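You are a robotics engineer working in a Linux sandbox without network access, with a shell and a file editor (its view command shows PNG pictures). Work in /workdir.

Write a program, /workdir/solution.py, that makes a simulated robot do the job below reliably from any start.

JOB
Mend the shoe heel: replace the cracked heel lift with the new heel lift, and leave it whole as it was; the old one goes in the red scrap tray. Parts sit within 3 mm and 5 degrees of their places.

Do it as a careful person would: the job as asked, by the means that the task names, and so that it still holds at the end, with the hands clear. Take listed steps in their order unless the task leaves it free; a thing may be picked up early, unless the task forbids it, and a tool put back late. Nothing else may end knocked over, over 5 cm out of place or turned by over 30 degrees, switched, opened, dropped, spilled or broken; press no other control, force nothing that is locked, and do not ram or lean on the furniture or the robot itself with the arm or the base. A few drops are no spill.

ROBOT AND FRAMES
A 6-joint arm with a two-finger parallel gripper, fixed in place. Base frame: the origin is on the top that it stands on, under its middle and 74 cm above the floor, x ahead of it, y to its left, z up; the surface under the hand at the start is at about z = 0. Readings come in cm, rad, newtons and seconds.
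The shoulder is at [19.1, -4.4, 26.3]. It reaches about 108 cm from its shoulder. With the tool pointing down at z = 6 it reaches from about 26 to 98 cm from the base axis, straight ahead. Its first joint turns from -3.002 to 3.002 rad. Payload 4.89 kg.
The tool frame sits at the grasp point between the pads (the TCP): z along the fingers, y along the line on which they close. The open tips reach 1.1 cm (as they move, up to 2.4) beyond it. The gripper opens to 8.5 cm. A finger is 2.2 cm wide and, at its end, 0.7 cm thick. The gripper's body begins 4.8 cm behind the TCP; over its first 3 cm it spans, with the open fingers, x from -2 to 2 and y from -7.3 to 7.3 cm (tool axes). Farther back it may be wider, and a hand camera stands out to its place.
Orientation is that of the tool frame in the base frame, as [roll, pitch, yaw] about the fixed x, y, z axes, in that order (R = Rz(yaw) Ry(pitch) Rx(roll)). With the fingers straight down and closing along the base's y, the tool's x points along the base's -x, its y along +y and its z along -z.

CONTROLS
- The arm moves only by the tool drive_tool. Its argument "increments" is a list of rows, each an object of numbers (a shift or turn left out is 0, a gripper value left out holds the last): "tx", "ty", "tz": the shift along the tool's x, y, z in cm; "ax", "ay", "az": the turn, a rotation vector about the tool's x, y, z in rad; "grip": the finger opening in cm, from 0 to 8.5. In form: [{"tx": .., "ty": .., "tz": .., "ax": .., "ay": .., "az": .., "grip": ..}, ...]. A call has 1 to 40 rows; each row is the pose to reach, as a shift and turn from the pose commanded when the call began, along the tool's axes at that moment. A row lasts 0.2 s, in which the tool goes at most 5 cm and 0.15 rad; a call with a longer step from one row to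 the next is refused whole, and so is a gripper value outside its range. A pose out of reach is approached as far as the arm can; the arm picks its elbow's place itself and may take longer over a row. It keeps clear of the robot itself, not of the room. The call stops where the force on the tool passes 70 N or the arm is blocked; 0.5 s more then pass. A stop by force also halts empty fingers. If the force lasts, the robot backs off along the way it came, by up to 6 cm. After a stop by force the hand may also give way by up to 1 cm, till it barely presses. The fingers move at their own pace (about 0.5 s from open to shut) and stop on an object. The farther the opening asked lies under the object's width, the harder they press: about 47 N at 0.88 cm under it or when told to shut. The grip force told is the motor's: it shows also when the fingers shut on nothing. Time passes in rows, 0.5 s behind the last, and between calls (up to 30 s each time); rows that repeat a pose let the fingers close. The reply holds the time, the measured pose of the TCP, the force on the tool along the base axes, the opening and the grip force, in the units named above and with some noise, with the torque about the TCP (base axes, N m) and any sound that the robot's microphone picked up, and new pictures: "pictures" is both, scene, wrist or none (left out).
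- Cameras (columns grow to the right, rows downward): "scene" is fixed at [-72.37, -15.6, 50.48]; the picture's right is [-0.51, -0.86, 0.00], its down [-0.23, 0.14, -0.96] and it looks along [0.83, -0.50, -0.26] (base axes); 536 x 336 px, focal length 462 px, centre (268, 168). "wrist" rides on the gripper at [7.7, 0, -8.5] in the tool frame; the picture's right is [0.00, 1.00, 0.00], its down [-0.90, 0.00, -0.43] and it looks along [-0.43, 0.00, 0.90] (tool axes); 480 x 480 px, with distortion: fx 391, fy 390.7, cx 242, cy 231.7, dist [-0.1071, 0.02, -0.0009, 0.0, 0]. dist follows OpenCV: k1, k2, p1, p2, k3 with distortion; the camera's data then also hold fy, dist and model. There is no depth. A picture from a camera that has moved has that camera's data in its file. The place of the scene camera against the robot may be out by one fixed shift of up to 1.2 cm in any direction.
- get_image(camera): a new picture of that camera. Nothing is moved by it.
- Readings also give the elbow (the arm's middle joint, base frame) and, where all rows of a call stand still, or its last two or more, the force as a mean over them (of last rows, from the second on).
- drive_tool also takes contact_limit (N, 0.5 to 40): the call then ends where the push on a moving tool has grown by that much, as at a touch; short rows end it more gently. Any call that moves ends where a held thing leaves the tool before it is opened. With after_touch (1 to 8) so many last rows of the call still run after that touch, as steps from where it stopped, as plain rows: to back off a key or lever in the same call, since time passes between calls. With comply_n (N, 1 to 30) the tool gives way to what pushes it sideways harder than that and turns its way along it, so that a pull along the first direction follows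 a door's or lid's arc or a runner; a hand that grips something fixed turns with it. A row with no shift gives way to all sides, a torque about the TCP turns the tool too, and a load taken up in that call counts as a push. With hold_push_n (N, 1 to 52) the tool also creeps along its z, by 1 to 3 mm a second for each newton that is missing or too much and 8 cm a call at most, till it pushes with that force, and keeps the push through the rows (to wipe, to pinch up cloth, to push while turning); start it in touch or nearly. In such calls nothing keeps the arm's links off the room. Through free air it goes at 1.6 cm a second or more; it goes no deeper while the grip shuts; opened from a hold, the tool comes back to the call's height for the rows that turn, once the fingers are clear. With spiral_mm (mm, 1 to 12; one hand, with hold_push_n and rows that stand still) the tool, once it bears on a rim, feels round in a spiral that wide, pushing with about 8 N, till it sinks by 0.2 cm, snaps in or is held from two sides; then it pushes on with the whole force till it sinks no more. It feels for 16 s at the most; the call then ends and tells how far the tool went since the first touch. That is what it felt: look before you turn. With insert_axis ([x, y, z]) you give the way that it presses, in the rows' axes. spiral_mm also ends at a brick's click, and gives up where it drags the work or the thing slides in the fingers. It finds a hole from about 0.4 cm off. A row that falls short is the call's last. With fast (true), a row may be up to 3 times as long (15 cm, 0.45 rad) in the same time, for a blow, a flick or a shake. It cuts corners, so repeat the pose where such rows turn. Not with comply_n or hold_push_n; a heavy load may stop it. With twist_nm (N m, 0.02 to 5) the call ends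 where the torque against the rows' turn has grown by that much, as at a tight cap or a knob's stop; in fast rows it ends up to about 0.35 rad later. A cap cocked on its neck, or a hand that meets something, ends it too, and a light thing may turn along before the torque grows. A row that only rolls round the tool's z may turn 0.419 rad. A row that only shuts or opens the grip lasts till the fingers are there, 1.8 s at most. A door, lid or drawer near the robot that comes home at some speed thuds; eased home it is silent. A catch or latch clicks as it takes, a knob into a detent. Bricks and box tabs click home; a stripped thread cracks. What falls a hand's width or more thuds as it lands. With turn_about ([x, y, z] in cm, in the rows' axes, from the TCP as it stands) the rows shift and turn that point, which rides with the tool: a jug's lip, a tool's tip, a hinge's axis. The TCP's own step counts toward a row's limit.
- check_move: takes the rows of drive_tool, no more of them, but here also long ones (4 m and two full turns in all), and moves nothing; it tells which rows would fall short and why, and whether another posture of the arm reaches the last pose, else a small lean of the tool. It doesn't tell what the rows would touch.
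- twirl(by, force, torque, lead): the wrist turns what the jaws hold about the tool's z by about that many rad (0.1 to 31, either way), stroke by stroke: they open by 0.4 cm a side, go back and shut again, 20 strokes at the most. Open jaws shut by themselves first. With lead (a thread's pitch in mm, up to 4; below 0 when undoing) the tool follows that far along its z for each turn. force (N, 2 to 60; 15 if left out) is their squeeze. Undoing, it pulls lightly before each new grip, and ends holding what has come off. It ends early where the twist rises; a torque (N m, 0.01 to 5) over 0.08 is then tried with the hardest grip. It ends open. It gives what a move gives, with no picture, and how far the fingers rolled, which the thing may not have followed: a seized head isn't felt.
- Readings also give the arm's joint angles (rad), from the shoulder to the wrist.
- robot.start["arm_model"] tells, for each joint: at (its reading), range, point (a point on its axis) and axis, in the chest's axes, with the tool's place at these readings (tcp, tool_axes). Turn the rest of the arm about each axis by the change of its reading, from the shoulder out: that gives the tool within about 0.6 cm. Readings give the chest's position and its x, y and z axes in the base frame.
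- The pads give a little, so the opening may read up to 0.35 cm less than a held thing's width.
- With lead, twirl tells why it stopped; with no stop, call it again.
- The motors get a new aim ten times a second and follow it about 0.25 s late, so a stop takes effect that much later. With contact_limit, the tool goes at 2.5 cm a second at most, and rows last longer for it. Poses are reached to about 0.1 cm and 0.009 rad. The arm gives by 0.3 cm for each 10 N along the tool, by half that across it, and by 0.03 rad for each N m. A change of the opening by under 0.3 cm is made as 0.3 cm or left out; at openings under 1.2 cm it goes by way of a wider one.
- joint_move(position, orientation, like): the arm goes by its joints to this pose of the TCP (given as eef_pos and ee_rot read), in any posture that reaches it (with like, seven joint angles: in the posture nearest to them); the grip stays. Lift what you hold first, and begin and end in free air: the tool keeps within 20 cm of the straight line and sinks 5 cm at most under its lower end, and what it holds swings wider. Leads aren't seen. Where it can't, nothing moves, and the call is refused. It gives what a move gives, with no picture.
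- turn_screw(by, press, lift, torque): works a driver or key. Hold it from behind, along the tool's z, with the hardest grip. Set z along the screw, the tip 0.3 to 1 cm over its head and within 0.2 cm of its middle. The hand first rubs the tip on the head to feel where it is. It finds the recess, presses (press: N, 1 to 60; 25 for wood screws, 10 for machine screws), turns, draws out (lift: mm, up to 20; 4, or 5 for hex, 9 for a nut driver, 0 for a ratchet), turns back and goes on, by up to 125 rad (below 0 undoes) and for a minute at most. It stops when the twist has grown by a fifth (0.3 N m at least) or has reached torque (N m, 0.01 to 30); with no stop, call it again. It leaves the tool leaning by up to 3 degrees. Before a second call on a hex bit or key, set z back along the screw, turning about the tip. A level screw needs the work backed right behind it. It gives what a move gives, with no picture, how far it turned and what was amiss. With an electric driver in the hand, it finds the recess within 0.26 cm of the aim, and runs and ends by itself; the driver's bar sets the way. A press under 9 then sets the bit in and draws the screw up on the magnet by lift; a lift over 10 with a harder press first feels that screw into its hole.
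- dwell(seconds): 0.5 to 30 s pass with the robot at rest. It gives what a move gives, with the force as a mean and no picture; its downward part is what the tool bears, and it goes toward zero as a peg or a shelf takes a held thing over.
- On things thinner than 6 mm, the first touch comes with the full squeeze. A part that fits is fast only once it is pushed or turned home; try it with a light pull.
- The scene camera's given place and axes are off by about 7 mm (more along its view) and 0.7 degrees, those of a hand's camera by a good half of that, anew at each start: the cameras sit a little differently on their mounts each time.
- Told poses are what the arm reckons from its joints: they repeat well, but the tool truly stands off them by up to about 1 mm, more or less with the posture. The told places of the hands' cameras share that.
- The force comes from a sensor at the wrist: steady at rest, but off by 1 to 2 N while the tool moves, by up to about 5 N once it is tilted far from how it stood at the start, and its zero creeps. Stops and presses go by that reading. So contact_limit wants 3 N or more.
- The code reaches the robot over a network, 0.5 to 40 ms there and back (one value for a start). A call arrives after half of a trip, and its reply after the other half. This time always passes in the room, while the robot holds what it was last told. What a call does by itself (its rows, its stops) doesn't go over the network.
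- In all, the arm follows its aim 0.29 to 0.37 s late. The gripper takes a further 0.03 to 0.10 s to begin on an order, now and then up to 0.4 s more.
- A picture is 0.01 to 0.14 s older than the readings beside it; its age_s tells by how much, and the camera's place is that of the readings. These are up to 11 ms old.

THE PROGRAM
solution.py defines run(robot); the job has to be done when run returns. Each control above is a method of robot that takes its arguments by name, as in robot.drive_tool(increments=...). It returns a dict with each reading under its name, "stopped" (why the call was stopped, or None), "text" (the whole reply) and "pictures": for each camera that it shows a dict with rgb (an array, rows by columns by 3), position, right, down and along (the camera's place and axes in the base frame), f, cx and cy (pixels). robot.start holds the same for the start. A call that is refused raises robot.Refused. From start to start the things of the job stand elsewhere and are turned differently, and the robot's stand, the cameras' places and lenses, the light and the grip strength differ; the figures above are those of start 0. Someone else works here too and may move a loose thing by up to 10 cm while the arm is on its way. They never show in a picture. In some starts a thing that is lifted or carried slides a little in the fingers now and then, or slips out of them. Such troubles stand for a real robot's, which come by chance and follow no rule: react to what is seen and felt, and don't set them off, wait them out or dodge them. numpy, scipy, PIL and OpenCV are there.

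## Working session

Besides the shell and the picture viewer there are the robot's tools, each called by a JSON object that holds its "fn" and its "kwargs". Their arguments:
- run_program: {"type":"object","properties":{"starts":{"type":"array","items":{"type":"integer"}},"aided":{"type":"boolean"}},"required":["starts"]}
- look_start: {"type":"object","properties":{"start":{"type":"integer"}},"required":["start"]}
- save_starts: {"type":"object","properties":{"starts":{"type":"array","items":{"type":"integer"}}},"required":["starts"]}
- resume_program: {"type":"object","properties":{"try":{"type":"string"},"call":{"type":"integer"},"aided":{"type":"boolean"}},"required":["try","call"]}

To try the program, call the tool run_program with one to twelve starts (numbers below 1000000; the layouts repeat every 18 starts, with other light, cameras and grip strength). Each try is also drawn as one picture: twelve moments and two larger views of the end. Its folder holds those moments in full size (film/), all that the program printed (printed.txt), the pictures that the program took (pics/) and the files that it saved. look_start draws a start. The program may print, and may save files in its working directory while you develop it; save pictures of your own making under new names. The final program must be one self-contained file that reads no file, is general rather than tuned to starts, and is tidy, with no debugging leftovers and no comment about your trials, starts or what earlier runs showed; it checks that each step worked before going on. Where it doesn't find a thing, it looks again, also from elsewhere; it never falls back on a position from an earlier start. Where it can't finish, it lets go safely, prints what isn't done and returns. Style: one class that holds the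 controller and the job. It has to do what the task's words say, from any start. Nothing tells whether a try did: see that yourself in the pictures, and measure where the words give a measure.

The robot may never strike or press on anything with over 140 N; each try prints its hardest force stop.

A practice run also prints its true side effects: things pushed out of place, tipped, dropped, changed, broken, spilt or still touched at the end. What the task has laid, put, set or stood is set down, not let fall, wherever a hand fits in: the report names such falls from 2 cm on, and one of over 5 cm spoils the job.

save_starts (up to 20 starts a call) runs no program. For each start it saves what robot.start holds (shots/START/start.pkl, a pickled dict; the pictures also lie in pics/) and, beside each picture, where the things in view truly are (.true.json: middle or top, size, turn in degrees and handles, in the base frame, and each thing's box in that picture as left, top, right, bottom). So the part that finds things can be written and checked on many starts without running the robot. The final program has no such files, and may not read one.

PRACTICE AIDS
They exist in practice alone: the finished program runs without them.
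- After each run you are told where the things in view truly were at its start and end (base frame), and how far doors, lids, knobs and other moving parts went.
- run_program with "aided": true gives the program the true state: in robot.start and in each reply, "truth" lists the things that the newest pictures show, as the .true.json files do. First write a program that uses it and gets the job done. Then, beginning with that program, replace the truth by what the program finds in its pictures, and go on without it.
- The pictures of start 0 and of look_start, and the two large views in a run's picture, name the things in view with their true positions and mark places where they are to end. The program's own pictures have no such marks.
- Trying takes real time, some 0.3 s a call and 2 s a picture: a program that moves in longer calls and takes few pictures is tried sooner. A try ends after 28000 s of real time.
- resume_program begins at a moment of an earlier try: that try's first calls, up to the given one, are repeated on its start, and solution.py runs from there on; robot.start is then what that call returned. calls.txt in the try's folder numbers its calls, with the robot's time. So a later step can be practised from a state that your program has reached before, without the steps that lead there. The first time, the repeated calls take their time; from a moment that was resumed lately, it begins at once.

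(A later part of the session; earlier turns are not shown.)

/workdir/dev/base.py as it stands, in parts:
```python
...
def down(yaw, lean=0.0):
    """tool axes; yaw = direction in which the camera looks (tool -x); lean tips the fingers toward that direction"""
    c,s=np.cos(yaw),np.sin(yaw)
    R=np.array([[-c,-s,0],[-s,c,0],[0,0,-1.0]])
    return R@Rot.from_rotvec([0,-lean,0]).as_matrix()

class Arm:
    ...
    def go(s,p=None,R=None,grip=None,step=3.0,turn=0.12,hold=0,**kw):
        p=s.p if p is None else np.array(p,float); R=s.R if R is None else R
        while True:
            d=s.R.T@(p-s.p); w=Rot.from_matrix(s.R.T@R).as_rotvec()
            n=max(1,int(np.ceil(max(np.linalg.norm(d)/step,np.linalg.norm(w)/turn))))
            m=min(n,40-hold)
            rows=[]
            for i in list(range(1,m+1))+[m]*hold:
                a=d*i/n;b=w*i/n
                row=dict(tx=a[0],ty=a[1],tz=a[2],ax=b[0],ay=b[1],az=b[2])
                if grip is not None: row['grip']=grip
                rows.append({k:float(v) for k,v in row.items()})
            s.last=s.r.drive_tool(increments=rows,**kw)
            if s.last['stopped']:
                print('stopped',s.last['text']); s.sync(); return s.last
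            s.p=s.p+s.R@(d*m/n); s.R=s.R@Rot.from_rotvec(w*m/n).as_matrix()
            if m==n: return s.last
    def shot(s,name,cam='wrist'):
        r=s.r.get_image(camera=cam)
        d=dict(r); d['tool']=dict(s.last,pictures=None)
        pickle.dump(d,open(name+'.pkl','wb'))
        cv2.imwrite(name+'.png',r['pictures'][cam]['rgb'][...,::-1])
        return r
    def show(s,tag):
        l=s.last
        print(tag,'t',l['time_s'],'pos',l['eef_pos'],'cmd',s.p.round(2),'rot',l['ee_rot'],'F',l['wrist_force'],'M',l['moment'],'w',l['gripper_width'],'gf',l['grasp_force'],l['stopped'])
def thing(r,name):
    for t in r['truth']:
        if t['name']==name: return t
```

{"fn": "run_program", "kwargs": {"starts": [2], "aided": true}}

```text
start 2: the program ran to its end; ended at 28 s after 23 calls; force stops 0; side effects: none; picture: runs/003_start2/film.png
truly, at the start (base frame, cm): new heel lift middle [46.1, -35.2, 0.5], turned 81.0 degrees; pale heel lift middle [64.9, -28.3, 13.3], turned -45.0 degrees; dark heel lift middle [64.9, -28.3, 14.3], turned -45.0 degrees; black rubber heel tip middle [64.9, -28.3, 15.3], turned -45.0 degrees; cracked heel lift middle [64.9, -28.3, 12.3], turned -45.0 degrees; heel scrap top [69.6, -47.8, 0.4], turned -45.0 degrees
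truly, at the end (base frame, cm): new heel lift middle [46.1, -35.2, 0.5], turned 81.0 degrees; pale heel lift middle [64.9, -28.3, 13.3], turned -45.0 degrees; dark heel lift middle [64.9, -28.3, 14.3], turned -45.0 degrees; black rubber heel tip middle [64.9, -28.3, 15.3], turned -45.0 degrees; cracked heel lift middle [64.9, -28.3, 12.3], turned -45.0 degrees; heel scrap top [69.6, -47.8, 0.4], turned -45.0 degrees; red scrap tray middle [69.6, -47.8, 1.2], turned -45.0 degrees; type board middle [38.5, -4.0, 0.6], turned -45.0 degrees; leaflet middle [78.1, -8.6, 13.3], turned -40.0 degrees
[{'name': 'new heel lift', 'centre': [46.1, -35.2, 0.5], 'size': [5.2, 5.0, 1.0], 'yaw': 81.0, 'tilt': 0, 'foot_top_z': [0.0, 1.0]}, {'name': 'pale heel lift', 'centre': [64.9, -28.3, 13.3], 'size': [5.2, 5.0, 1.0], 'yaw': -45.0, 'tilt': 0, 'foot_top_z': [12.8, 13.8]}, {'name': 'dark heel lift', 'centre': [64.9, -28.3, 14.3], 'size': [5.2, 5.0, 1.0], 'yaw': -45.0, 'tilt': 0, 'foot_top_z': [13.8, 14.8]}, {'name': 'black rubber heel tip', 'centre': [64.9, -28.3, 15.3], 'size': [5.2, 5.0, 1.0], 'yaw': -45.0, 'tilt': 0, 'foot_top_z': [14.8, 15.8]}, {'name': 'cracked heel lift', 'centre': [64.9, -28.3, 12.3], 'size': [5.2, 5.0, 1.0], 'yaw': -45.0, 'tilt': 0, 'foot_top_z': [11.8, 12.8]}, {'name': 'heel scrap', 'top': [69.6, -47.8, 0.4], 'size': [12.4, 8.9], 'yaw': -45.0}]
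a t 4.3 pos [59.27, -33.93, 37.35] cmd [ 59.24 -33.96  37.3 ] rot [3.14, 0.297, -2.354] F [-0.1, 0.4, -0.1] M [-0.05, -0.02, -0.02] w 8.5 gf 0.1 None
taken
dict_keys(['stopped', 'text', 'taken', 'truth', 'pictures'])
a t 6.3 pos [61.32, -20.48, 24.29] cmd [ 61.36 -20.52  24.3 ] rot [-3.14, 0.499, -2.356] F [0.2, 1.1, 0.4] M [-0.15, 0.03, -0.03] w 8.5 gf 0.0 None
a t 8.2 pos [72.67, -31.85, 24.31] cmd [ 72.68 -31.84  24.3 ] rot [3.14, 0.499, -2.356] F [-0.4, 1.8, -0.5] M [-0.19, -0.06, -0.09] w 8.5 gf 0.1 None
a t 11.4 pos [59.97, -33.28, 14.3] cmd [ 59.95 -33.25  14.3 ] rot [-3.141, 0.799, -2.36] F [-0.3, 2.2, 0.4] M [-0.23, -0.01, -0.16] w 8.5 gf 0.0 None
a t 16.9 pos [63.47, -26.9, 23.28] cmd [ 63.49 -26.89  23.3 ] rot [-3.14, 0.007, 2.356] F [0.2, 0.4, -0.4] M [-0.07, 0.04, 0.0] w 8.5 gf 0.1 None
a t 18.0 pos [63.43, -26.89, 18.3] cmd [ 63.49 -26.89  18.3 ] rot [-3.14, 0.002, 2.359] F [0.5, 0.2, 0.3] M [-0.04, 0.08, 0.0] w 8.5 gf 0.1 None
a t 20.9 pos [59.91, -23.39, 13.35] cmd [ 59.95 -23.35  13.3 ] rot [-3.14, 0.798, 2.36] F [2.8, 0.7, 1.9] M [0.04, 0.39, -0.16] w 8.5 gf 0.0 None
a t 26.5 pos [43.9, -33.07, 7.47] cmd [ 43.98 -33.08   7.5 ] rot [-3.142, 0.0, 2.358] F [0.4, 0.2, 0.1] M [-0.06, 0.07, 0.02] w 8.5 gf 0.0 None
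```

```bash
cd /workdir; ls runs/003_start2 runs/003_start2/*/; cat runs/003_start2/calls.txt | head -5; cat > dev/tile.py <<'E'
import sys,cv2,numpy as np
out,cols,scale=sys.argv[1],int(sys.argv[2]),float(sys.argv[3])
ims=[cv2.imread(f) for f in sys.argv[4:]]
ims=[cv2.resize(i,None,fx=scale,fy=scale,interpolation=cv2.INTER_CUBIC if scale>1 else cv2.INTER_AREA) for i in ims]
H=max(i.shape[0] for i in ims);W=max(i.shape[1] for i in ims)
rows=(len(ims)+cols-1)//cols
o=np.zeros((rows*H,cols*W,3),np.uint8)
for k,i in enumerate(ims):
    o[k//cols*H:k//cols*H+i.shape[0],k%cols*W:k%cols*W+i.shape[1]]=i
    cv2.putText(o,'/'.join(sys.argv[4+k].split('/')[-2:])[:-4],(k%cols*W+3,k//cols*H+14),0,0.45,(0,255,255),1)
cv2.imwrite(out,o)
E
d=runs/003_start2; f=$(dirname $(find $d -name leaf0.png)); python3 dev/tile.py view/a.png 2 1.7 $f/leaf0.png $f/leaf1.png $f/leaf2.png $f/side1.png;  python3 dev/tile.py view/b.png 2 1.7 $f/top1.png $f/top2.png $f/back.png $f/new.png
```

```text
runs/003_start2:
back.pkl
back.png
calls.txt
film
film.png
leaf0.pkl
leaf0.png
leaf1.pkl
leaf1.png
leaf2.pkl
leaf2.png
new.pkl
new.png
pics
printed.txt
side1.pkl
side1.png
solution.py
top1.pkl
top1.png
top2.pkl
top2.png

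runs/003_start2/film/:
00_0s.png
01_6s.png
02_6s.png
03_11s.png
04_11s.png
05_17s.png
06_17s.png
07_23s.png
08_23s.png
09_28s.png
10_28s.png
11_28s.png

runs/003_start2/pics/:
000_scene.json
000_scene.png
000_wrist.json
000_wrist.png
003_wrist.json
003_wrist.png
006_wrist.json
006_wrist.png
008_wrist.json
008_wrist.png
012_wrist.json
012_wrist.png
016_wrist.json
016_wrist.png
018_wrist.json
018_wrist.png
021_wrist.json
021_wrist.png
026_wrist.json
026_wrist.png
1 0.8 s drive_tool
2 4.3 s drive_tool
3 4.3 s get_image
4 6.3 s drive_tool
5 6.3 s get_image
```

View /workdir/view/a.png

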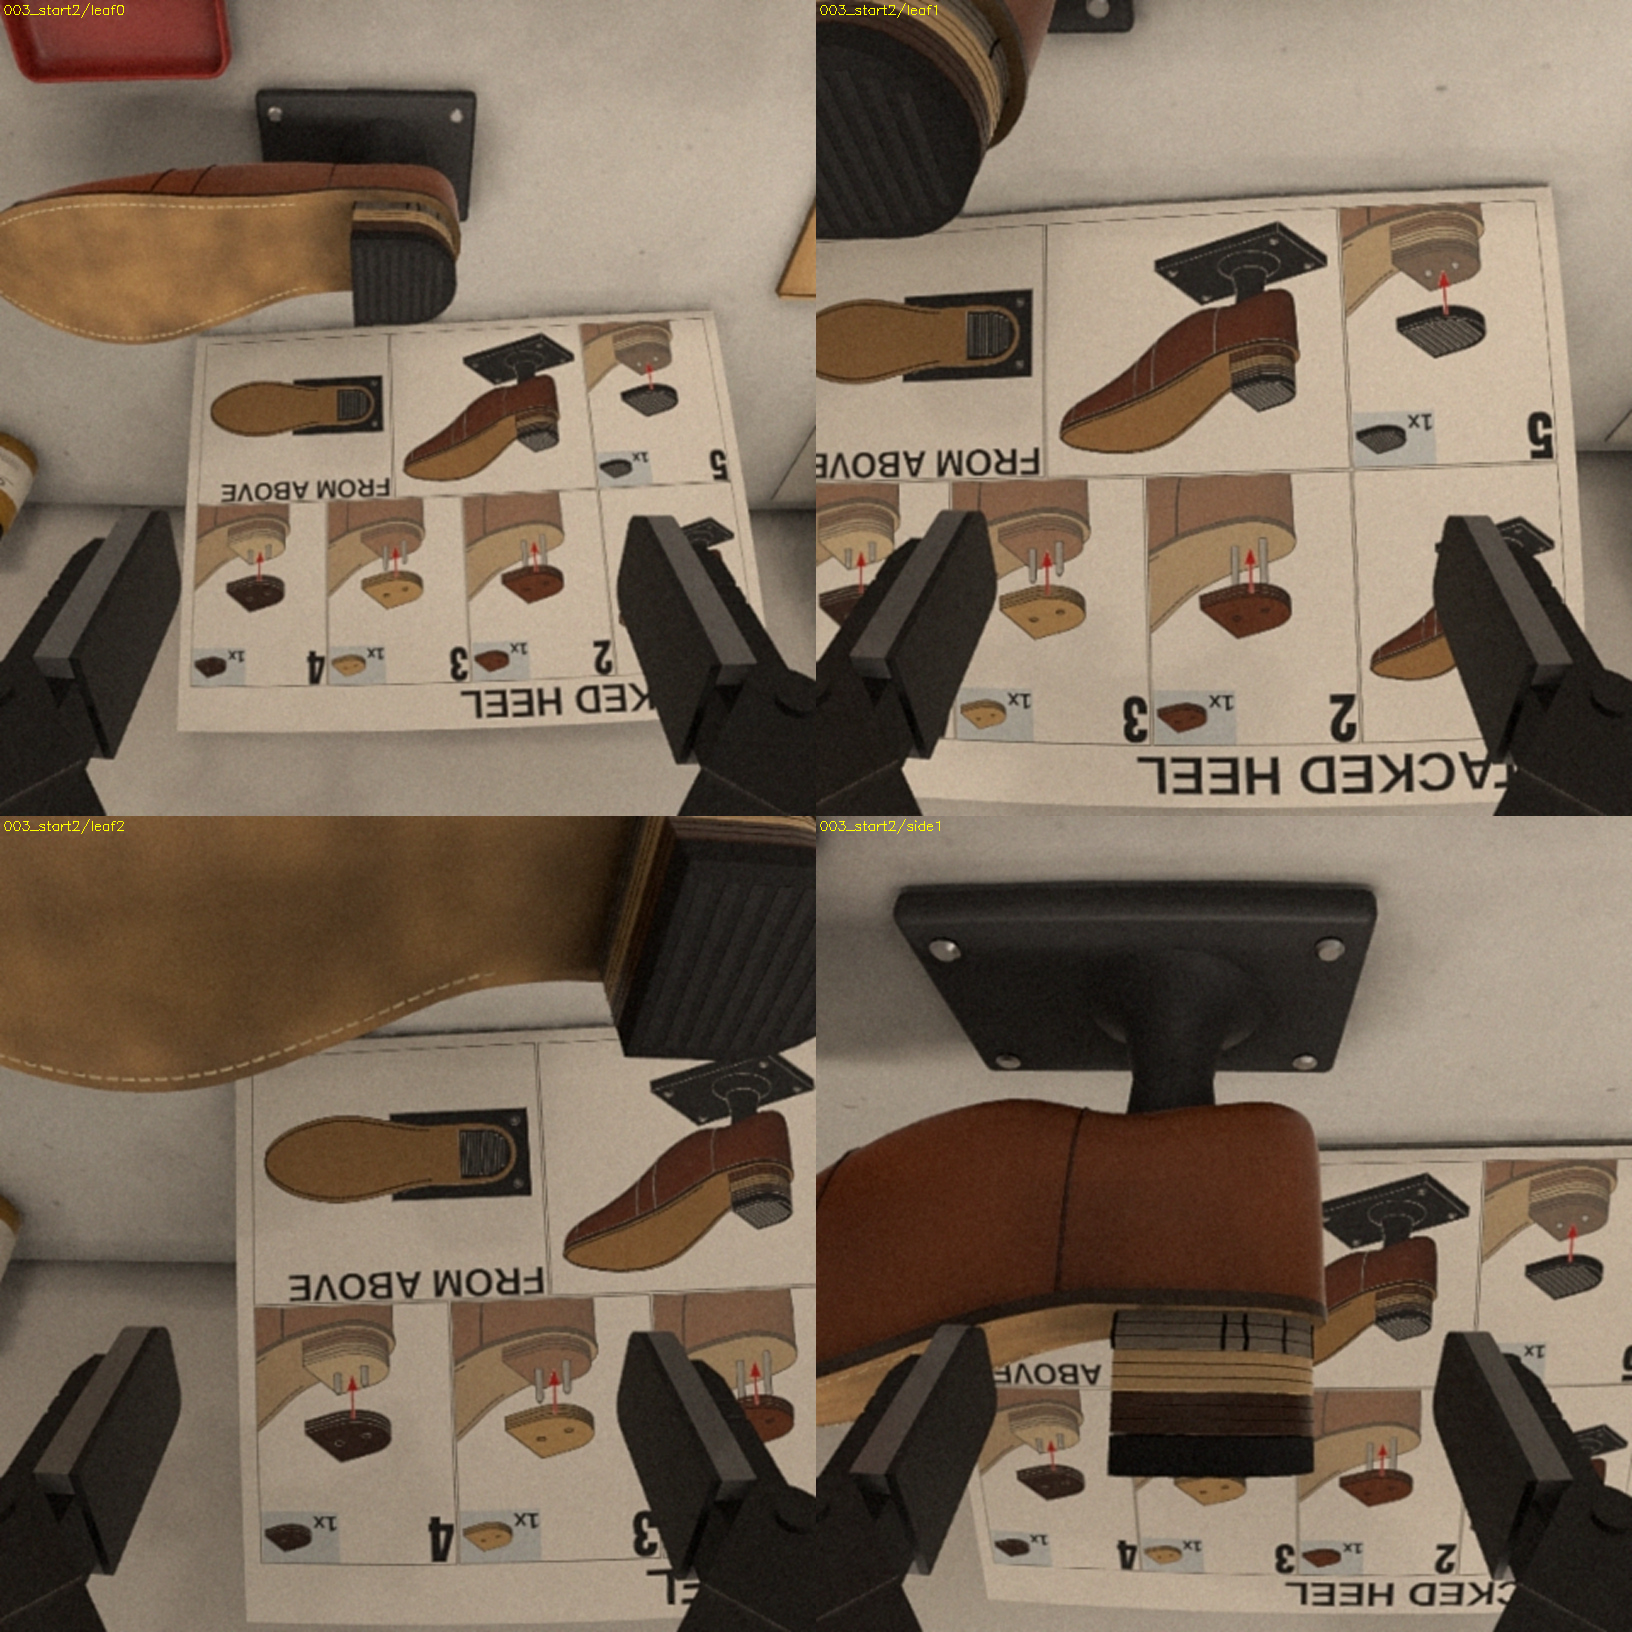

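View /workdir/view/b.png

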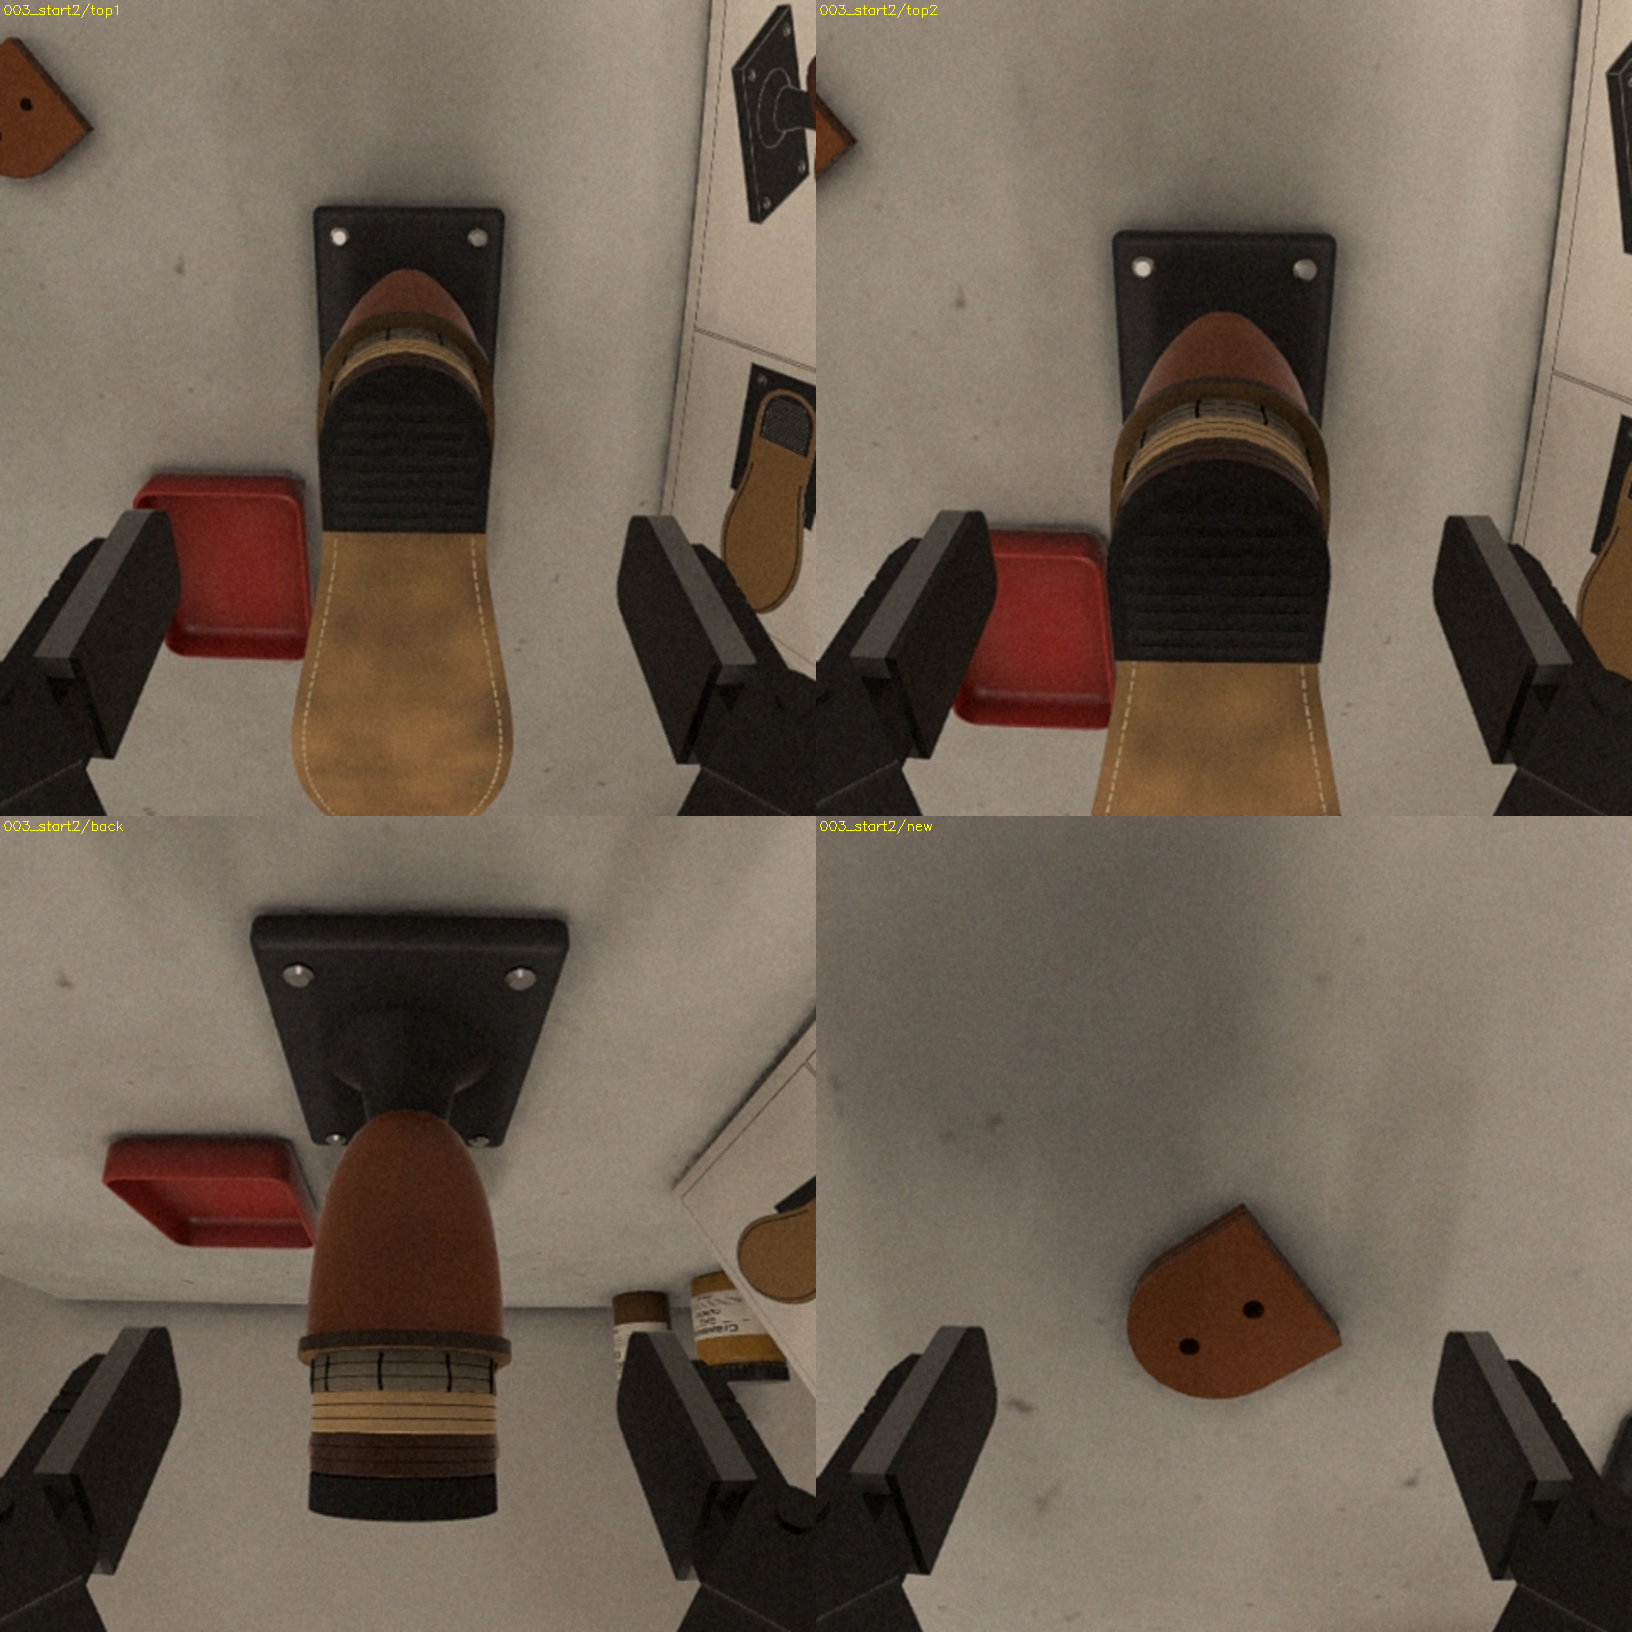

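```bash
cd /workdir; cat dev/base.py > solution.py; cat >> solution.py <<'E'

def run(robot):
    a=Arm(robot)
    t=thing(robot.start,'black rubber heel tip'); c=np.array(t['centre']); yaw=np.radians(t['yaw'])
    u=np.array([np.cos(yaw),np.sin(yaw),0]); v=np.array([-u[1],u[0],0]); z=np.array([0,0,1.])
    tz=c[2]-15.3
    spot=c*[1,1,0]+tz*z-16*v
    a.go(spot+35*z,down(yaw)); a.show('over'); a.shot('f85')
    a.go(spot+4*z)
    for w in (8.5,7,6,5,4,2,0):
        a.go(spot+3.2*z,grip=w,hold=4); a.show('w%s'%w)
        if w in (6,5,0): a.shot('f%d'%(w*10))
        a.go(spot+0.5*z,step=0.2,contact_limit=4); a.show('touch')
        r=robot.dwell(seconds=0.5); print(r['text'])
        a.go(spot+3.2*z)
    a.go(spot+25*z,grip=6.4)
    a.go(c+8*z); a.shot('h0')
E
```

```text
(no output)
```

{"fn": "run_program", "kwargs": {"starts": [0], "aided": true}}

```text
start 0: the program ran to its end; ended at 52 s after 37 calls; force stops 0; side effects: none; picture: runs/004_start0/film.png
truly, at the start (base frame, cm): new heel lift middle [23.6, -54.1, 0.5], turned 148.0 degrees; pale heel lift middle [30.9, -60.9, 13.3], turned -90.0 degrees; dark heel lift middle [30.9, -60.9, 14.3], turned -90.0 degrees; black rubber heel tip middle [30.9, -60.9, 15.3], turned -90.0 degrees; cracked heel lift middle [30.9, -60.9, 12.3], turned -90.0 degrees; heel scrap top [20.4, -78.0, 0.4], turned -90.0 degrees
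truly, at the end (base frame, cm): new heel lift middle [23.6, -54.1, 0.5], turned 148.0 degrees; pale heel lift middle [30.9, -60.9, 13.3], turned -90.0 degrees; dark heel lift middle [30.9, -60.9, 14.3], turned -90.0 degrees; black rubber heel tip middle [30.9, -60.9, 15.3], turned -90.0 degrees; cracked heel lift middle [30.9, -60.9, 12.3], turned -90.0 degrees; heel scrap top [20.4, -78.0, 0.4], turned -90.0 degrees; leaflet middle [51.5, -60.3, 13.3], turned -74.0 degrees; red scrap tray middle [20.4, -78.0, 1.2], turned -90.0 degrees; letter s type middle [32.1, -27.7, 2.0], turned -90.0 degrees; letter e type middle [26.7, -27.7, 2.0], turned -90.0 degrees; letter o type middle [21.3, -27.7, 2.0], turned -90.0 degrees; type board middle [29.4, -25.0, 0.6], turned -90.0 degrees; letter d type middle [26.7, -22.3, 2.0], turned -90.0 degrees; letter l type middle [37.5, -22.3, 2.0], turned -90.0 degrees
angles: [-1.644, 0.703, 0.0, 1.826, 2.532, 1.571, -0.077]
elbow: [4.69, -27.49, 58.7]
joints allow a turn about the tool's z of: [3.142, -2.967]
chest position: [-0.01, -0.02, 26.31]
chest axes: [[1.0, 0.0, 0.0], [0.0, 1.0, 0.0], [0.0, 0.0, 1.0]]
stopped in row 6: the force on the tool changed by as much as was asked; the commanded pose now lies on the row's line, as far along as the tool got
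touch t 40.8 pos [14.96, -60.92, 2.48] cmd [ 14.96 -60.92   2.48] rot [-3.141, 0.003, 1.574] F [0.5, 0.3, 1.2] M [-0.04, 0.08, 0.02] w 2.0 gf 0.0 stopped in row 6: the force on the tool changed by as much as was asked; the commanded pose now lies on the row's line, as far along as the tool got
time_s: 41.8
eef_pos: [14.97, -60.91, 2.48]
ee_rot: [-3.141, 0.003, 1.574]
wrist_force: [0.7, 0.2, 0.7]
mean force: [0.69, 0.31, 0.5]
moment: [-0.04, 0.12, 0.01]
gripper_width: 2.04
grasp_force: 0.0
joint angles: [-1.644, 0.703, 0.0, 1.826, 2.534, 1.571, -0.077]
elbow: [4.69, -27.49, 58.7]
chest position: [-0.01, -0.02, 26.31]
chest axes: [[1.0, 0.0, 0.0], [0.0, 1.0, 0.0], [0.0, 0.0, 1.0]]
w0 t 44.5 pos [14.89, -60.85, 3.14] cmd [ 14.9 -60.9   3.2] rot [-3.141, 0.003, 1.574] F [0.5, -0.1, -0.5] M [-0.01, 0.05, 0.0] w 0.0 gf 35.2 None
stopped time_s: 46.4
eef_pos: [14.85, -60.89, 2.43]
ee_rot: [-3.141, 0.003, 1.574]
wrist_force: [0.4, 0.7, 0.8]
moment: [-0.09, 0.05, 0.01]
gripper_width: 0.0
grasp_force: 35.0
joint angles: [-1.646, 0.703, 0.0, 1.826, 2.532, 1.571, -0.079]
elbow: [4.6, -27.52, 58.71]
joints allow a turn about the tool's z of: [3.142, -2.967]
chest position: [-0.01, -0.02, 26.31]
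chest axes: [[1.0, 0.0, 0.0], [0.0, 1.0, 0.0], [0.0, 0.0, 1.0]]
stopped in row 6: the force on the tool changed by as much as was asked; the commanded pose now lies on the row's line, as far along as the tool got
touch t 46.4 pos [14.85, -60.89, 2.43] cmd [ 14.85 -60.89   2.43] rot [-3.141, 0.003, 1.574] F [0.4, 0.7, 0.8] M [-0.09, 0.05, 0.01] w 0.0 gf 35.0 stopped in row 6: the force on the tool changed by as much as was asked; the commanded pose now lies on the row's line, as far along as the tool got
time_s: 47.4
eef_pos: [14.85, -60.89, 2.43]
ee_rot: [-3.141, 0.003, 1.574]
wrist_force: [0.6, 0.4, 0.2]
mean force: [0.41, 0.48, 0.47]
moment: [-0.05, 0.07, 0.02]
gripper_width: 0.0
grasp_force: 34.9
joint angles: [-1.646, 0.703, 0.0, 1.827, 2.534, 1.569, -0.079]
elbow: [4.6, -27.52, 58.71]
chest position: [-0.01, -0.02, 26.31]
chest axes: [[1.0, 0.0, 0.0], [0.0, 1.0, 0.0], [0.0, 0.0, 1.0]]
```

```bash
cd /workdir; d=runs/004_start0; grep -E "^(touch|w[0-9]|over|mean)" $d/printed.txt | cut -c1-150; python3 dev/tile.py view/a.png 3 1.0 $d/f85.png $d/f60.png $d/f50.png $d/f0.png $d/h0.png
python3 - <<'E'
import pickle,json,numpy as np
for s in range(18):
    t=json.load(open(f'shots/{s}/pics/000_scene.true.json'))['things']
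    d=pickle.load(open(f'shots/{s}/start.pkl','rb'))
    g={x['name']:x for x in t}
    h=g['black rubber heel tip'];c=np.array(h['centre']);y=np.radians(h['yaw'])
    R=np.array([[np.cos(y),np.sin(y),0],[-np.sin(y),np.cos(y),0],[0,0,1]])
    n=g['new heel lift'];tr=g['heel scrap']
    sc=d['pictures']['scene']
    tz=c[2]-15.3
    # where the scene axis meets table+8
    k=(tz+8-sc['position'][2])/sc['along'][2]
    print(s,'new',(R@(np.array(n['centre'])-c))[:2].round(1),(n['yaw']-h['yaw']+180)%360-180,'tray',(R@(np.array(tr['top'])-c))[:2].round(1),tr['yaw']-h['yaw'],'base',(R@-c)[:2].round(1),'hand',(R@(np.array(d['eef_pos'])-c*[1,1,0]-[0,0,tz])).round(1),'cam',(R@(sc['position']-c*[1,1,0]-[0,0,tz])).round(0),'aim',(R@(sc['position']+k*sc['along']-c))[:2].round(0))
E
```

```text
over t 3.5 pos [14.88, -60.88, 34.98] cmd [ 14.9 -60.9  35. ] rot [3.142, 0.004, 1.573] F [0.0, 0.2, 0.2] M [-0.06, -0.02, 0.01] w 8.52 gf 0.1 None
w8.5 t 8.1 pos [14.93, -60.96, 3.19] cmd [ 14.9 -60.9   3.2] rot [-3.141, 0.003, 1.574] F [-0.1, 0.1, 0.9] M [-0.03, -0.02, 0.02] w 8.52 gf 0.0 None
touch t 11.3 pos [14.93, -60.98, 1.13] cmd [ 14.93 -60.98   1.13] rot [-3.141, 0.003, 1.574] F [0.8, 0.2, 0.9] M [-0.02, 0.11, 0.0] w 8.52 gf 0.2 stop
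mean force: [0.71, 0.42, 0.64]
w7 t 15.1 pos [14.82, -60.9, 3.15] cmd [ 14.9 -60.9   3.2] rot [-3.141, 0.003, 1.574] F [0.4, 0.1, -1.0] M [-0.02, 0.07, -0.02] w 7.0 gf 0.2 None
touch t 17.6 pos [14.87, -60.94, 1.66] cmd [ 14.87 -60.94   1.66] rot [-3.141, 0.003, 1.574] F [0.7, 0.6, 0.8] M [-0.08, 0.06, 0.0] w 7.0 gf 0.3 stopp
mean force: [0.41, 0.5, 0.53]
w6 t 21.4 pos [14.94, -60.81, 3.19] cmd [ 14.9 -60.9   3.2] rot [-3.141, 0.003, 1.574] F [0.5, 0.0, -0.4] M [-0.01, 0.07, 0.0] w 6.0 gf 0.1 None
touch t 23.7 pos [14.92, -60.81, 1.94] cmd [ 14.92 -60.81   1.94] rot [-3.141, 0.003, 1.574] F [0.5, 0.3, 1.1] M [-0.03, 0.07, 0.01] w 6.0 gf 0.3 stop
mean force: [0.51, 0.55, 0.46]
w5 t 27.4 pos [14.85, -60.93, 3.15] cmd [ 14.9 -60.9   3.2] rot [-3.141, 0.003, 1.574] F [0.9, 0.0, -1.3] M [0.01, 0.11, -0.01] w 5.0 gf 0.0 None
touch t 29.6 pos [14.85, -60.96, 2.13] cmd [ 14.85 -60.96   2.13] rot [-3.141, 0.003, 1.574] F [1.1, 0.1, 0.1] M [-0.04, 0.16, -0.01] w 5.0 gf 0.1 sto
mean force: [1.13, 0.42, -0.02]
w4 t 33.3 pos [14.93, -60.84, 3.23] cmd [ 14.9 -60.9   3.2] rot [-3.141, 0.003, 1.574] F [0.1, -0.1, -0.3] M [0.01, 0.0, 0.01] w 4.0 gf 0.0 None
touch t 35.3 pos [14.91, -60.86, 2.29] cmd [ 14.91 -60.86   2.29] rot [-3.141, 0.003, 1.574] F [1.2, 0.2, 0.0] M [-0.03, 0.16, 0.0] w 4.0 gf 0.0 stopp
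mean force: [0.88, 0.22, -0.25]
w2 t 39.0 pos [14.96, -60.91, 3.17] cmd [ 14.9 -60.9   3.2] rot [-3.141, 0.003, 1.574] F [0.7, 0.5, -1.0] M [-0.07, 0.09, -0.02] w 2.0 gf 0.1 None
touch t 40.8 pos [14.96, -60.92, 2.48] cmd [ 14.96 -60.92   2.48] rot [-3.141, 0.003, 1.574] F [0.5, 0.3, 1.2] M [-0.04, 0.08, 0.02] w 2.0 gf 0.0 stop
mean force: [0.69, 0.31, 0.5]
w0 t 44.5 pos [14.89, -60.85, 3.14] cmd [ 14.9 -60.9   3.2] rot [-3.141, 0.003, 1.574] F [0.5, -0.1, -0.5] M [-0.01, 0.05, 0.0] w 0.0 gf 35.2 None
touch t 46.4 pos [14.85, -60.89, 2.43] cmd [ 14.85 -60.89   2.43] rot [-3.141, 0.003, 1.574] F [0.4, 0.7, 0.8] M [-0.09, 0.05, 0.01] w 0.0 gf 35.0 sto
mean force: [0.41, 0.48, 0.47]
0 new [-6.8 -7.3] -122.0 tray [ 17.1 -10.5] 0.0 base [-60.9 -30.9] hand [ -3.1 -30.2  35.8] cam [ -45. -103.   50.] aim [35. 30.]
1 new [-16.2  -2.9] 16.0 tray [ 17.1 -10.5] 0.0 base [ 19.1 -80.9] hand [ 25.2 -25.2  35.8] cam [-54. -64.  40.] aim [41. 16.]
2 new [ -8.4 -18.2] 126.0 tray [ 17.1 -10.5] 0.0 base [-65.9 -25.9] hand [-13.8 -44.7  35.6] cam [-63. -55.  50.] aim [26.  5.]Traceback (most recent call last):
  File "<stdin>", line 8, in <module>
KeyError: 'heel scrap'
```

View /workdir/view/a.png

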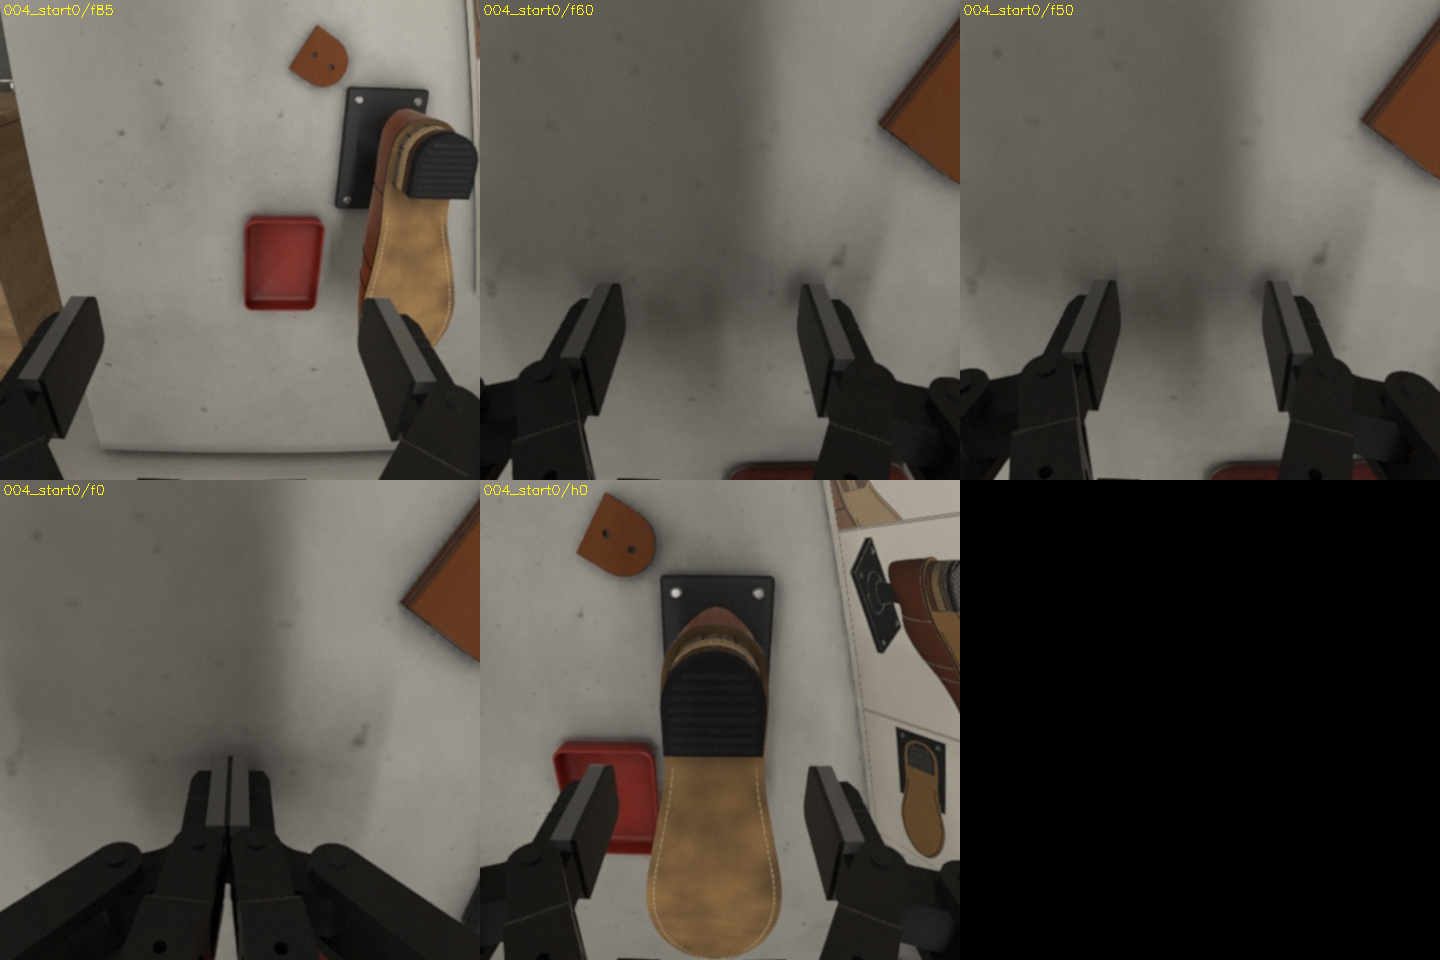

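```bash
cd /workdir; sed -i "s/print('stopped',s.last\['text'\]); s.sync()/s.sync()/; s/l\['grasp_force'\],l\['stopped'\])/l['grasp_force'],(l['stopped'] or '')[:40],[x for x in l['text'].split('\\\\n') if 'sound' in x or 'heard' in x or 'click' in x])/" dev/base.py; cat dev/base.py > solution.py; cat >> solution.py <<'E'

def run(robot):
    a=Arm(robot)
    t=thing(robot.start,'black rubber heel tip'); c=np.array(t['centre']); yaw=np.radians(t['yaw'])
    u=np.array([np.cos(yaw),np.sin(yaw),0]); v=np.array([-u[1],u[0],0]); z=np.array([0,0,1.])
    tz=c[2]-15.3
    o=c*[1,1,0]+tz*z
    spots=[o-14*v+2*u,o-22*v+2*u,o-14*v-17*u,o-10.5*v+17.1*u+0.4*z]
    a.go(o+30*z,down(yaw),grip=6.4)
    for k in range(4):
        top=15.8-k
        a.go(o+(top+5)*z,grip=6.4); a.shot('over%d'%k)
        g=o+(top-0.75+2.13)*z
        a.go(g,step=0.6,hold=2); a.show('at')
        a.go(g,grip=4.3,hold=4); a.show('grip'); a.shot('grip%d'%k)
        for h in (0.2,0.4,0.7,1.0,1.5,2.5,4):
            a.go(g+h*z,step=0.2,hold=2); a.show('pull %s'%h)
        r=a.shot('held%d'%k)
        print([(x['name'],x.get('centre'),x.get('yaw'),x.get('tilt')) for x in r['truth'] if 'heel' in x['name']])
        a.go(o+24*z); a.go(spots[k]+24*z); a.go(spots[k]+3.5*z); a.shot('low%d'%k)
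        a.go(spots[k]+1.5*z,step=0.2,contact_limit=4); a.show('down')
        a.go(grip=6.4,hold=3); a.go(spots[k]+7*z); a.shot('put%d'%k); a.go(spots[k]+24*z); a.go(o+24*z)
    a.go(o+18*z); a.shot('pins0')
    a.go(o+18*z-7*v,down(yaw+np.pi/2,0.0)); a.go(o-7*v+14.3*z,down(yaw+np.pi/2,0.8)); a.shot('pins1')
E
```

```text
(no output)
```

{"fn": "run_program", "kwargs": {"starts": [0], "aided": true}}

```text
start 0: the program ran to its end; ended at 136 s after 98 calls; force stops 0; side effects: none; picture: runs/005_start0/film.png
truly, at the start (base frame, cm): new heel lift middle [23.6, -54.1, 0.5], turned 148.0 degrees; pale heel lift middle [30.9, -60.9, 13.3], turned -90.0 degrees; dark heel lift middle [30.9, -60.9, 14.3], turned -90.0 degrees; black rubber heel tip middle [30.9, -60.9, 15.3], turned -90.0 degrees; cracked heel lift middle [30.9, -60.9, 12.3], turned -90.0 degrees; heel scrap top [20.4, -78.0, 0.4], turned -90.0 degrees
truly, at the end (base frame, cm): new heel lift middle [23.6, -54.1, 0.5], turned 148.0 degrees; pale heel lift middle [20.3, -78.0, 1.9], turned -93.0 degrees; dark heel lift middle [8.9, -62.9, 0.5], turned -90.0 degrees; black rubber heel tip middle [16.9, -62.9, 0.5], turned -90.0 degrees; cracked heel lift middle [20.4, -77.9, 0.9], turned -91.0 degrees; heel scrap top [20.2, -78.0, 0.4], turned -90.0 degrees; red scrap tray middle [20.2, -78.0, 1.2], turned -90.0 degrees; leaflet middle [51.5, -60.3, 13.3], turned -74.0 degrees; letter o type middle [21.3, -27.7, 2.0], turned -90.0 degrees; letter e type middle [26.7, -27.7, 2.0], turned -90.0 degrees; letter s type middle [32.1, -27.7, 2.0], turned -90.0 degrees; type board middle [29.4, -25.0, 0.6], turned -90.0 degrees; letter m type middle [21.3, -22.3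, 2.0], turned -90.0 degrees; letter d type middle [26.7, -22.3, 2.0], turned -90.0 degrees; letter l type middle [37.5, -22.3, 2.0], turned -90.0 degrees
 -60.9   19.2 ] rot [-3.142, 0.002, 1.569] F [0.2, 0.2, -0.2] M [-0.03, 0.02, -0.02] w 4.32 gf 0.0 stopped in row 10: the held thing left t []
[('new heel lift', [23.6, -54.1, 0.5], 148.0, 0), ('pale heel lift', [30.9, -60.9, 13.3], -90.0, 0), ('dark heel lift', [8.9, -62.9, 0.5], -90.0, 0), ('black rubber heel tip', [16.9, -62.9, 0.5], -90.0, 0), ('cracked heel lift', [30.9, -60.9, 12.3], -90.0, 0), ('heel scrap', None, -90.0, None)]
down t 91.4 pos [16.93, -43.86, 2.23] cmd [ 16.93 -43.86   2.23] rot [3.141, 0.002, 1.569] F [0.3, 0.9, 1.3] M [-0.17, 0.02, 0.01] w 4.32 gf 0.2 stopped in row 9: the force on the tool  []
at t 102.0 pos [30.87, -60.97, 14.22] cmd [ 30.9  -60.9   14.18] rot [3.141, 0.002, 1.569] F [0.6, 0.4, 0.5] M [-0.07, 0.1, 0.01] w 6.44 gf 0.0  []
grip t 103.9 pos [30.87, -60.97, 14.24] cmd [ 30.9  -60.9   14.18] rot [3.141, 0.002, 1.569] F [0.6, -0.1, 0.3] M [0.01, 0.09, 0.01] w 5.0 gf 28.1  []
pull 0.2 t 105.2 pos [30.87, -60.95, 14.35] cmd [ 30.9  -60.9   14.38] rot [3.141, 0.002, 1.569] F [0.7, 0.0, 0.0] M [0.02, 0.12, 0.0] w 5.0 gf 28.3  []
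pull 0.4 t 106.6 pos [30.89, -60.94, 14.52] cmd [ 30.9  -60.9   14.58] rot [3.141, 0.002, 1.569] F [1.0, -0.1, -0.6] M [0.0, 0.18, 0.0] w 5.0 gf 27.9  []
pull 0.7 t 108.1 pos [30.89, -60.97, 14.9] cmd [ 30.9  -60.9   14.88] rot [3.141, 0.002, 1.569] F [0.8, 0.0, -0.8] M [0.0, 0.12, -0.02] w 5.0 gf 27.9  []
pull 1.0 t 109.6 pos [30.88, -60.95, 15.14] cmd [ 30.9  -60.9   15.18] rot [3.141, 0.002, 1.569] F [0.6, 0.7, -1.0] M [-0.11, 0.07, -0.01] w 5.0 gf 28.2  []
pull 1.5 t 111.2 pos [30.89, -60.95, 15.68] cmd [ 30.9  -60.9   15.68] rot [3.141, 0.002, 1.569] F [0.7, 0.3, -1.1] M [-0.03, 0.11, -0.01] w 5.0 gf 27.7  []
pull 2.5 t 113.3 pos [30.87, -60.93, 16.66] cmd [ 30.9  -60.9   16.68] rot [3.141, 0.002, 1.569] F [0.4, 0.4, -0.4] M [-0.06, 0.06, -0.04] w 5.0 gf 28.3  []
pull 4 t 116.0 pos [30.87, -60.93, 18.12] cmd [ 30.9  -60.9   18.18] rot [3.141, 0.002, 1.569] F [0.0, 0.4, -1.4] M [-0.07, 0.02, -0.03] w 5.0 gf 28.4  []
[('new heel lift', [23.6, -54.1, 0.5], 148.0, 0), ('pale heel lift', [30.9, -60.9, 17.2], -90.0, 0), ('dark heel lift', [8.9, -62.9, 0.5], -90.0, 0), ('black rubber heel tip', [16.9, -62.9, 0.5], -90.0, 0), ('cracked heel lift', [30.9, -60.9, 16.2], -90.0, 0), ('heel scrap', None, -90.0, None)]
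down t 123.0 pos [20.35, -77.99, 3.18] cmd [ 20.35 -77.99   3.18] rot [3.141, 0.002, 1.569] F [0.6, 0.2, 0.4] M [-0.03, 0.09, 0.01] w 5.0 gf 28.0 stopped in row 6: the force on the tool  []
```

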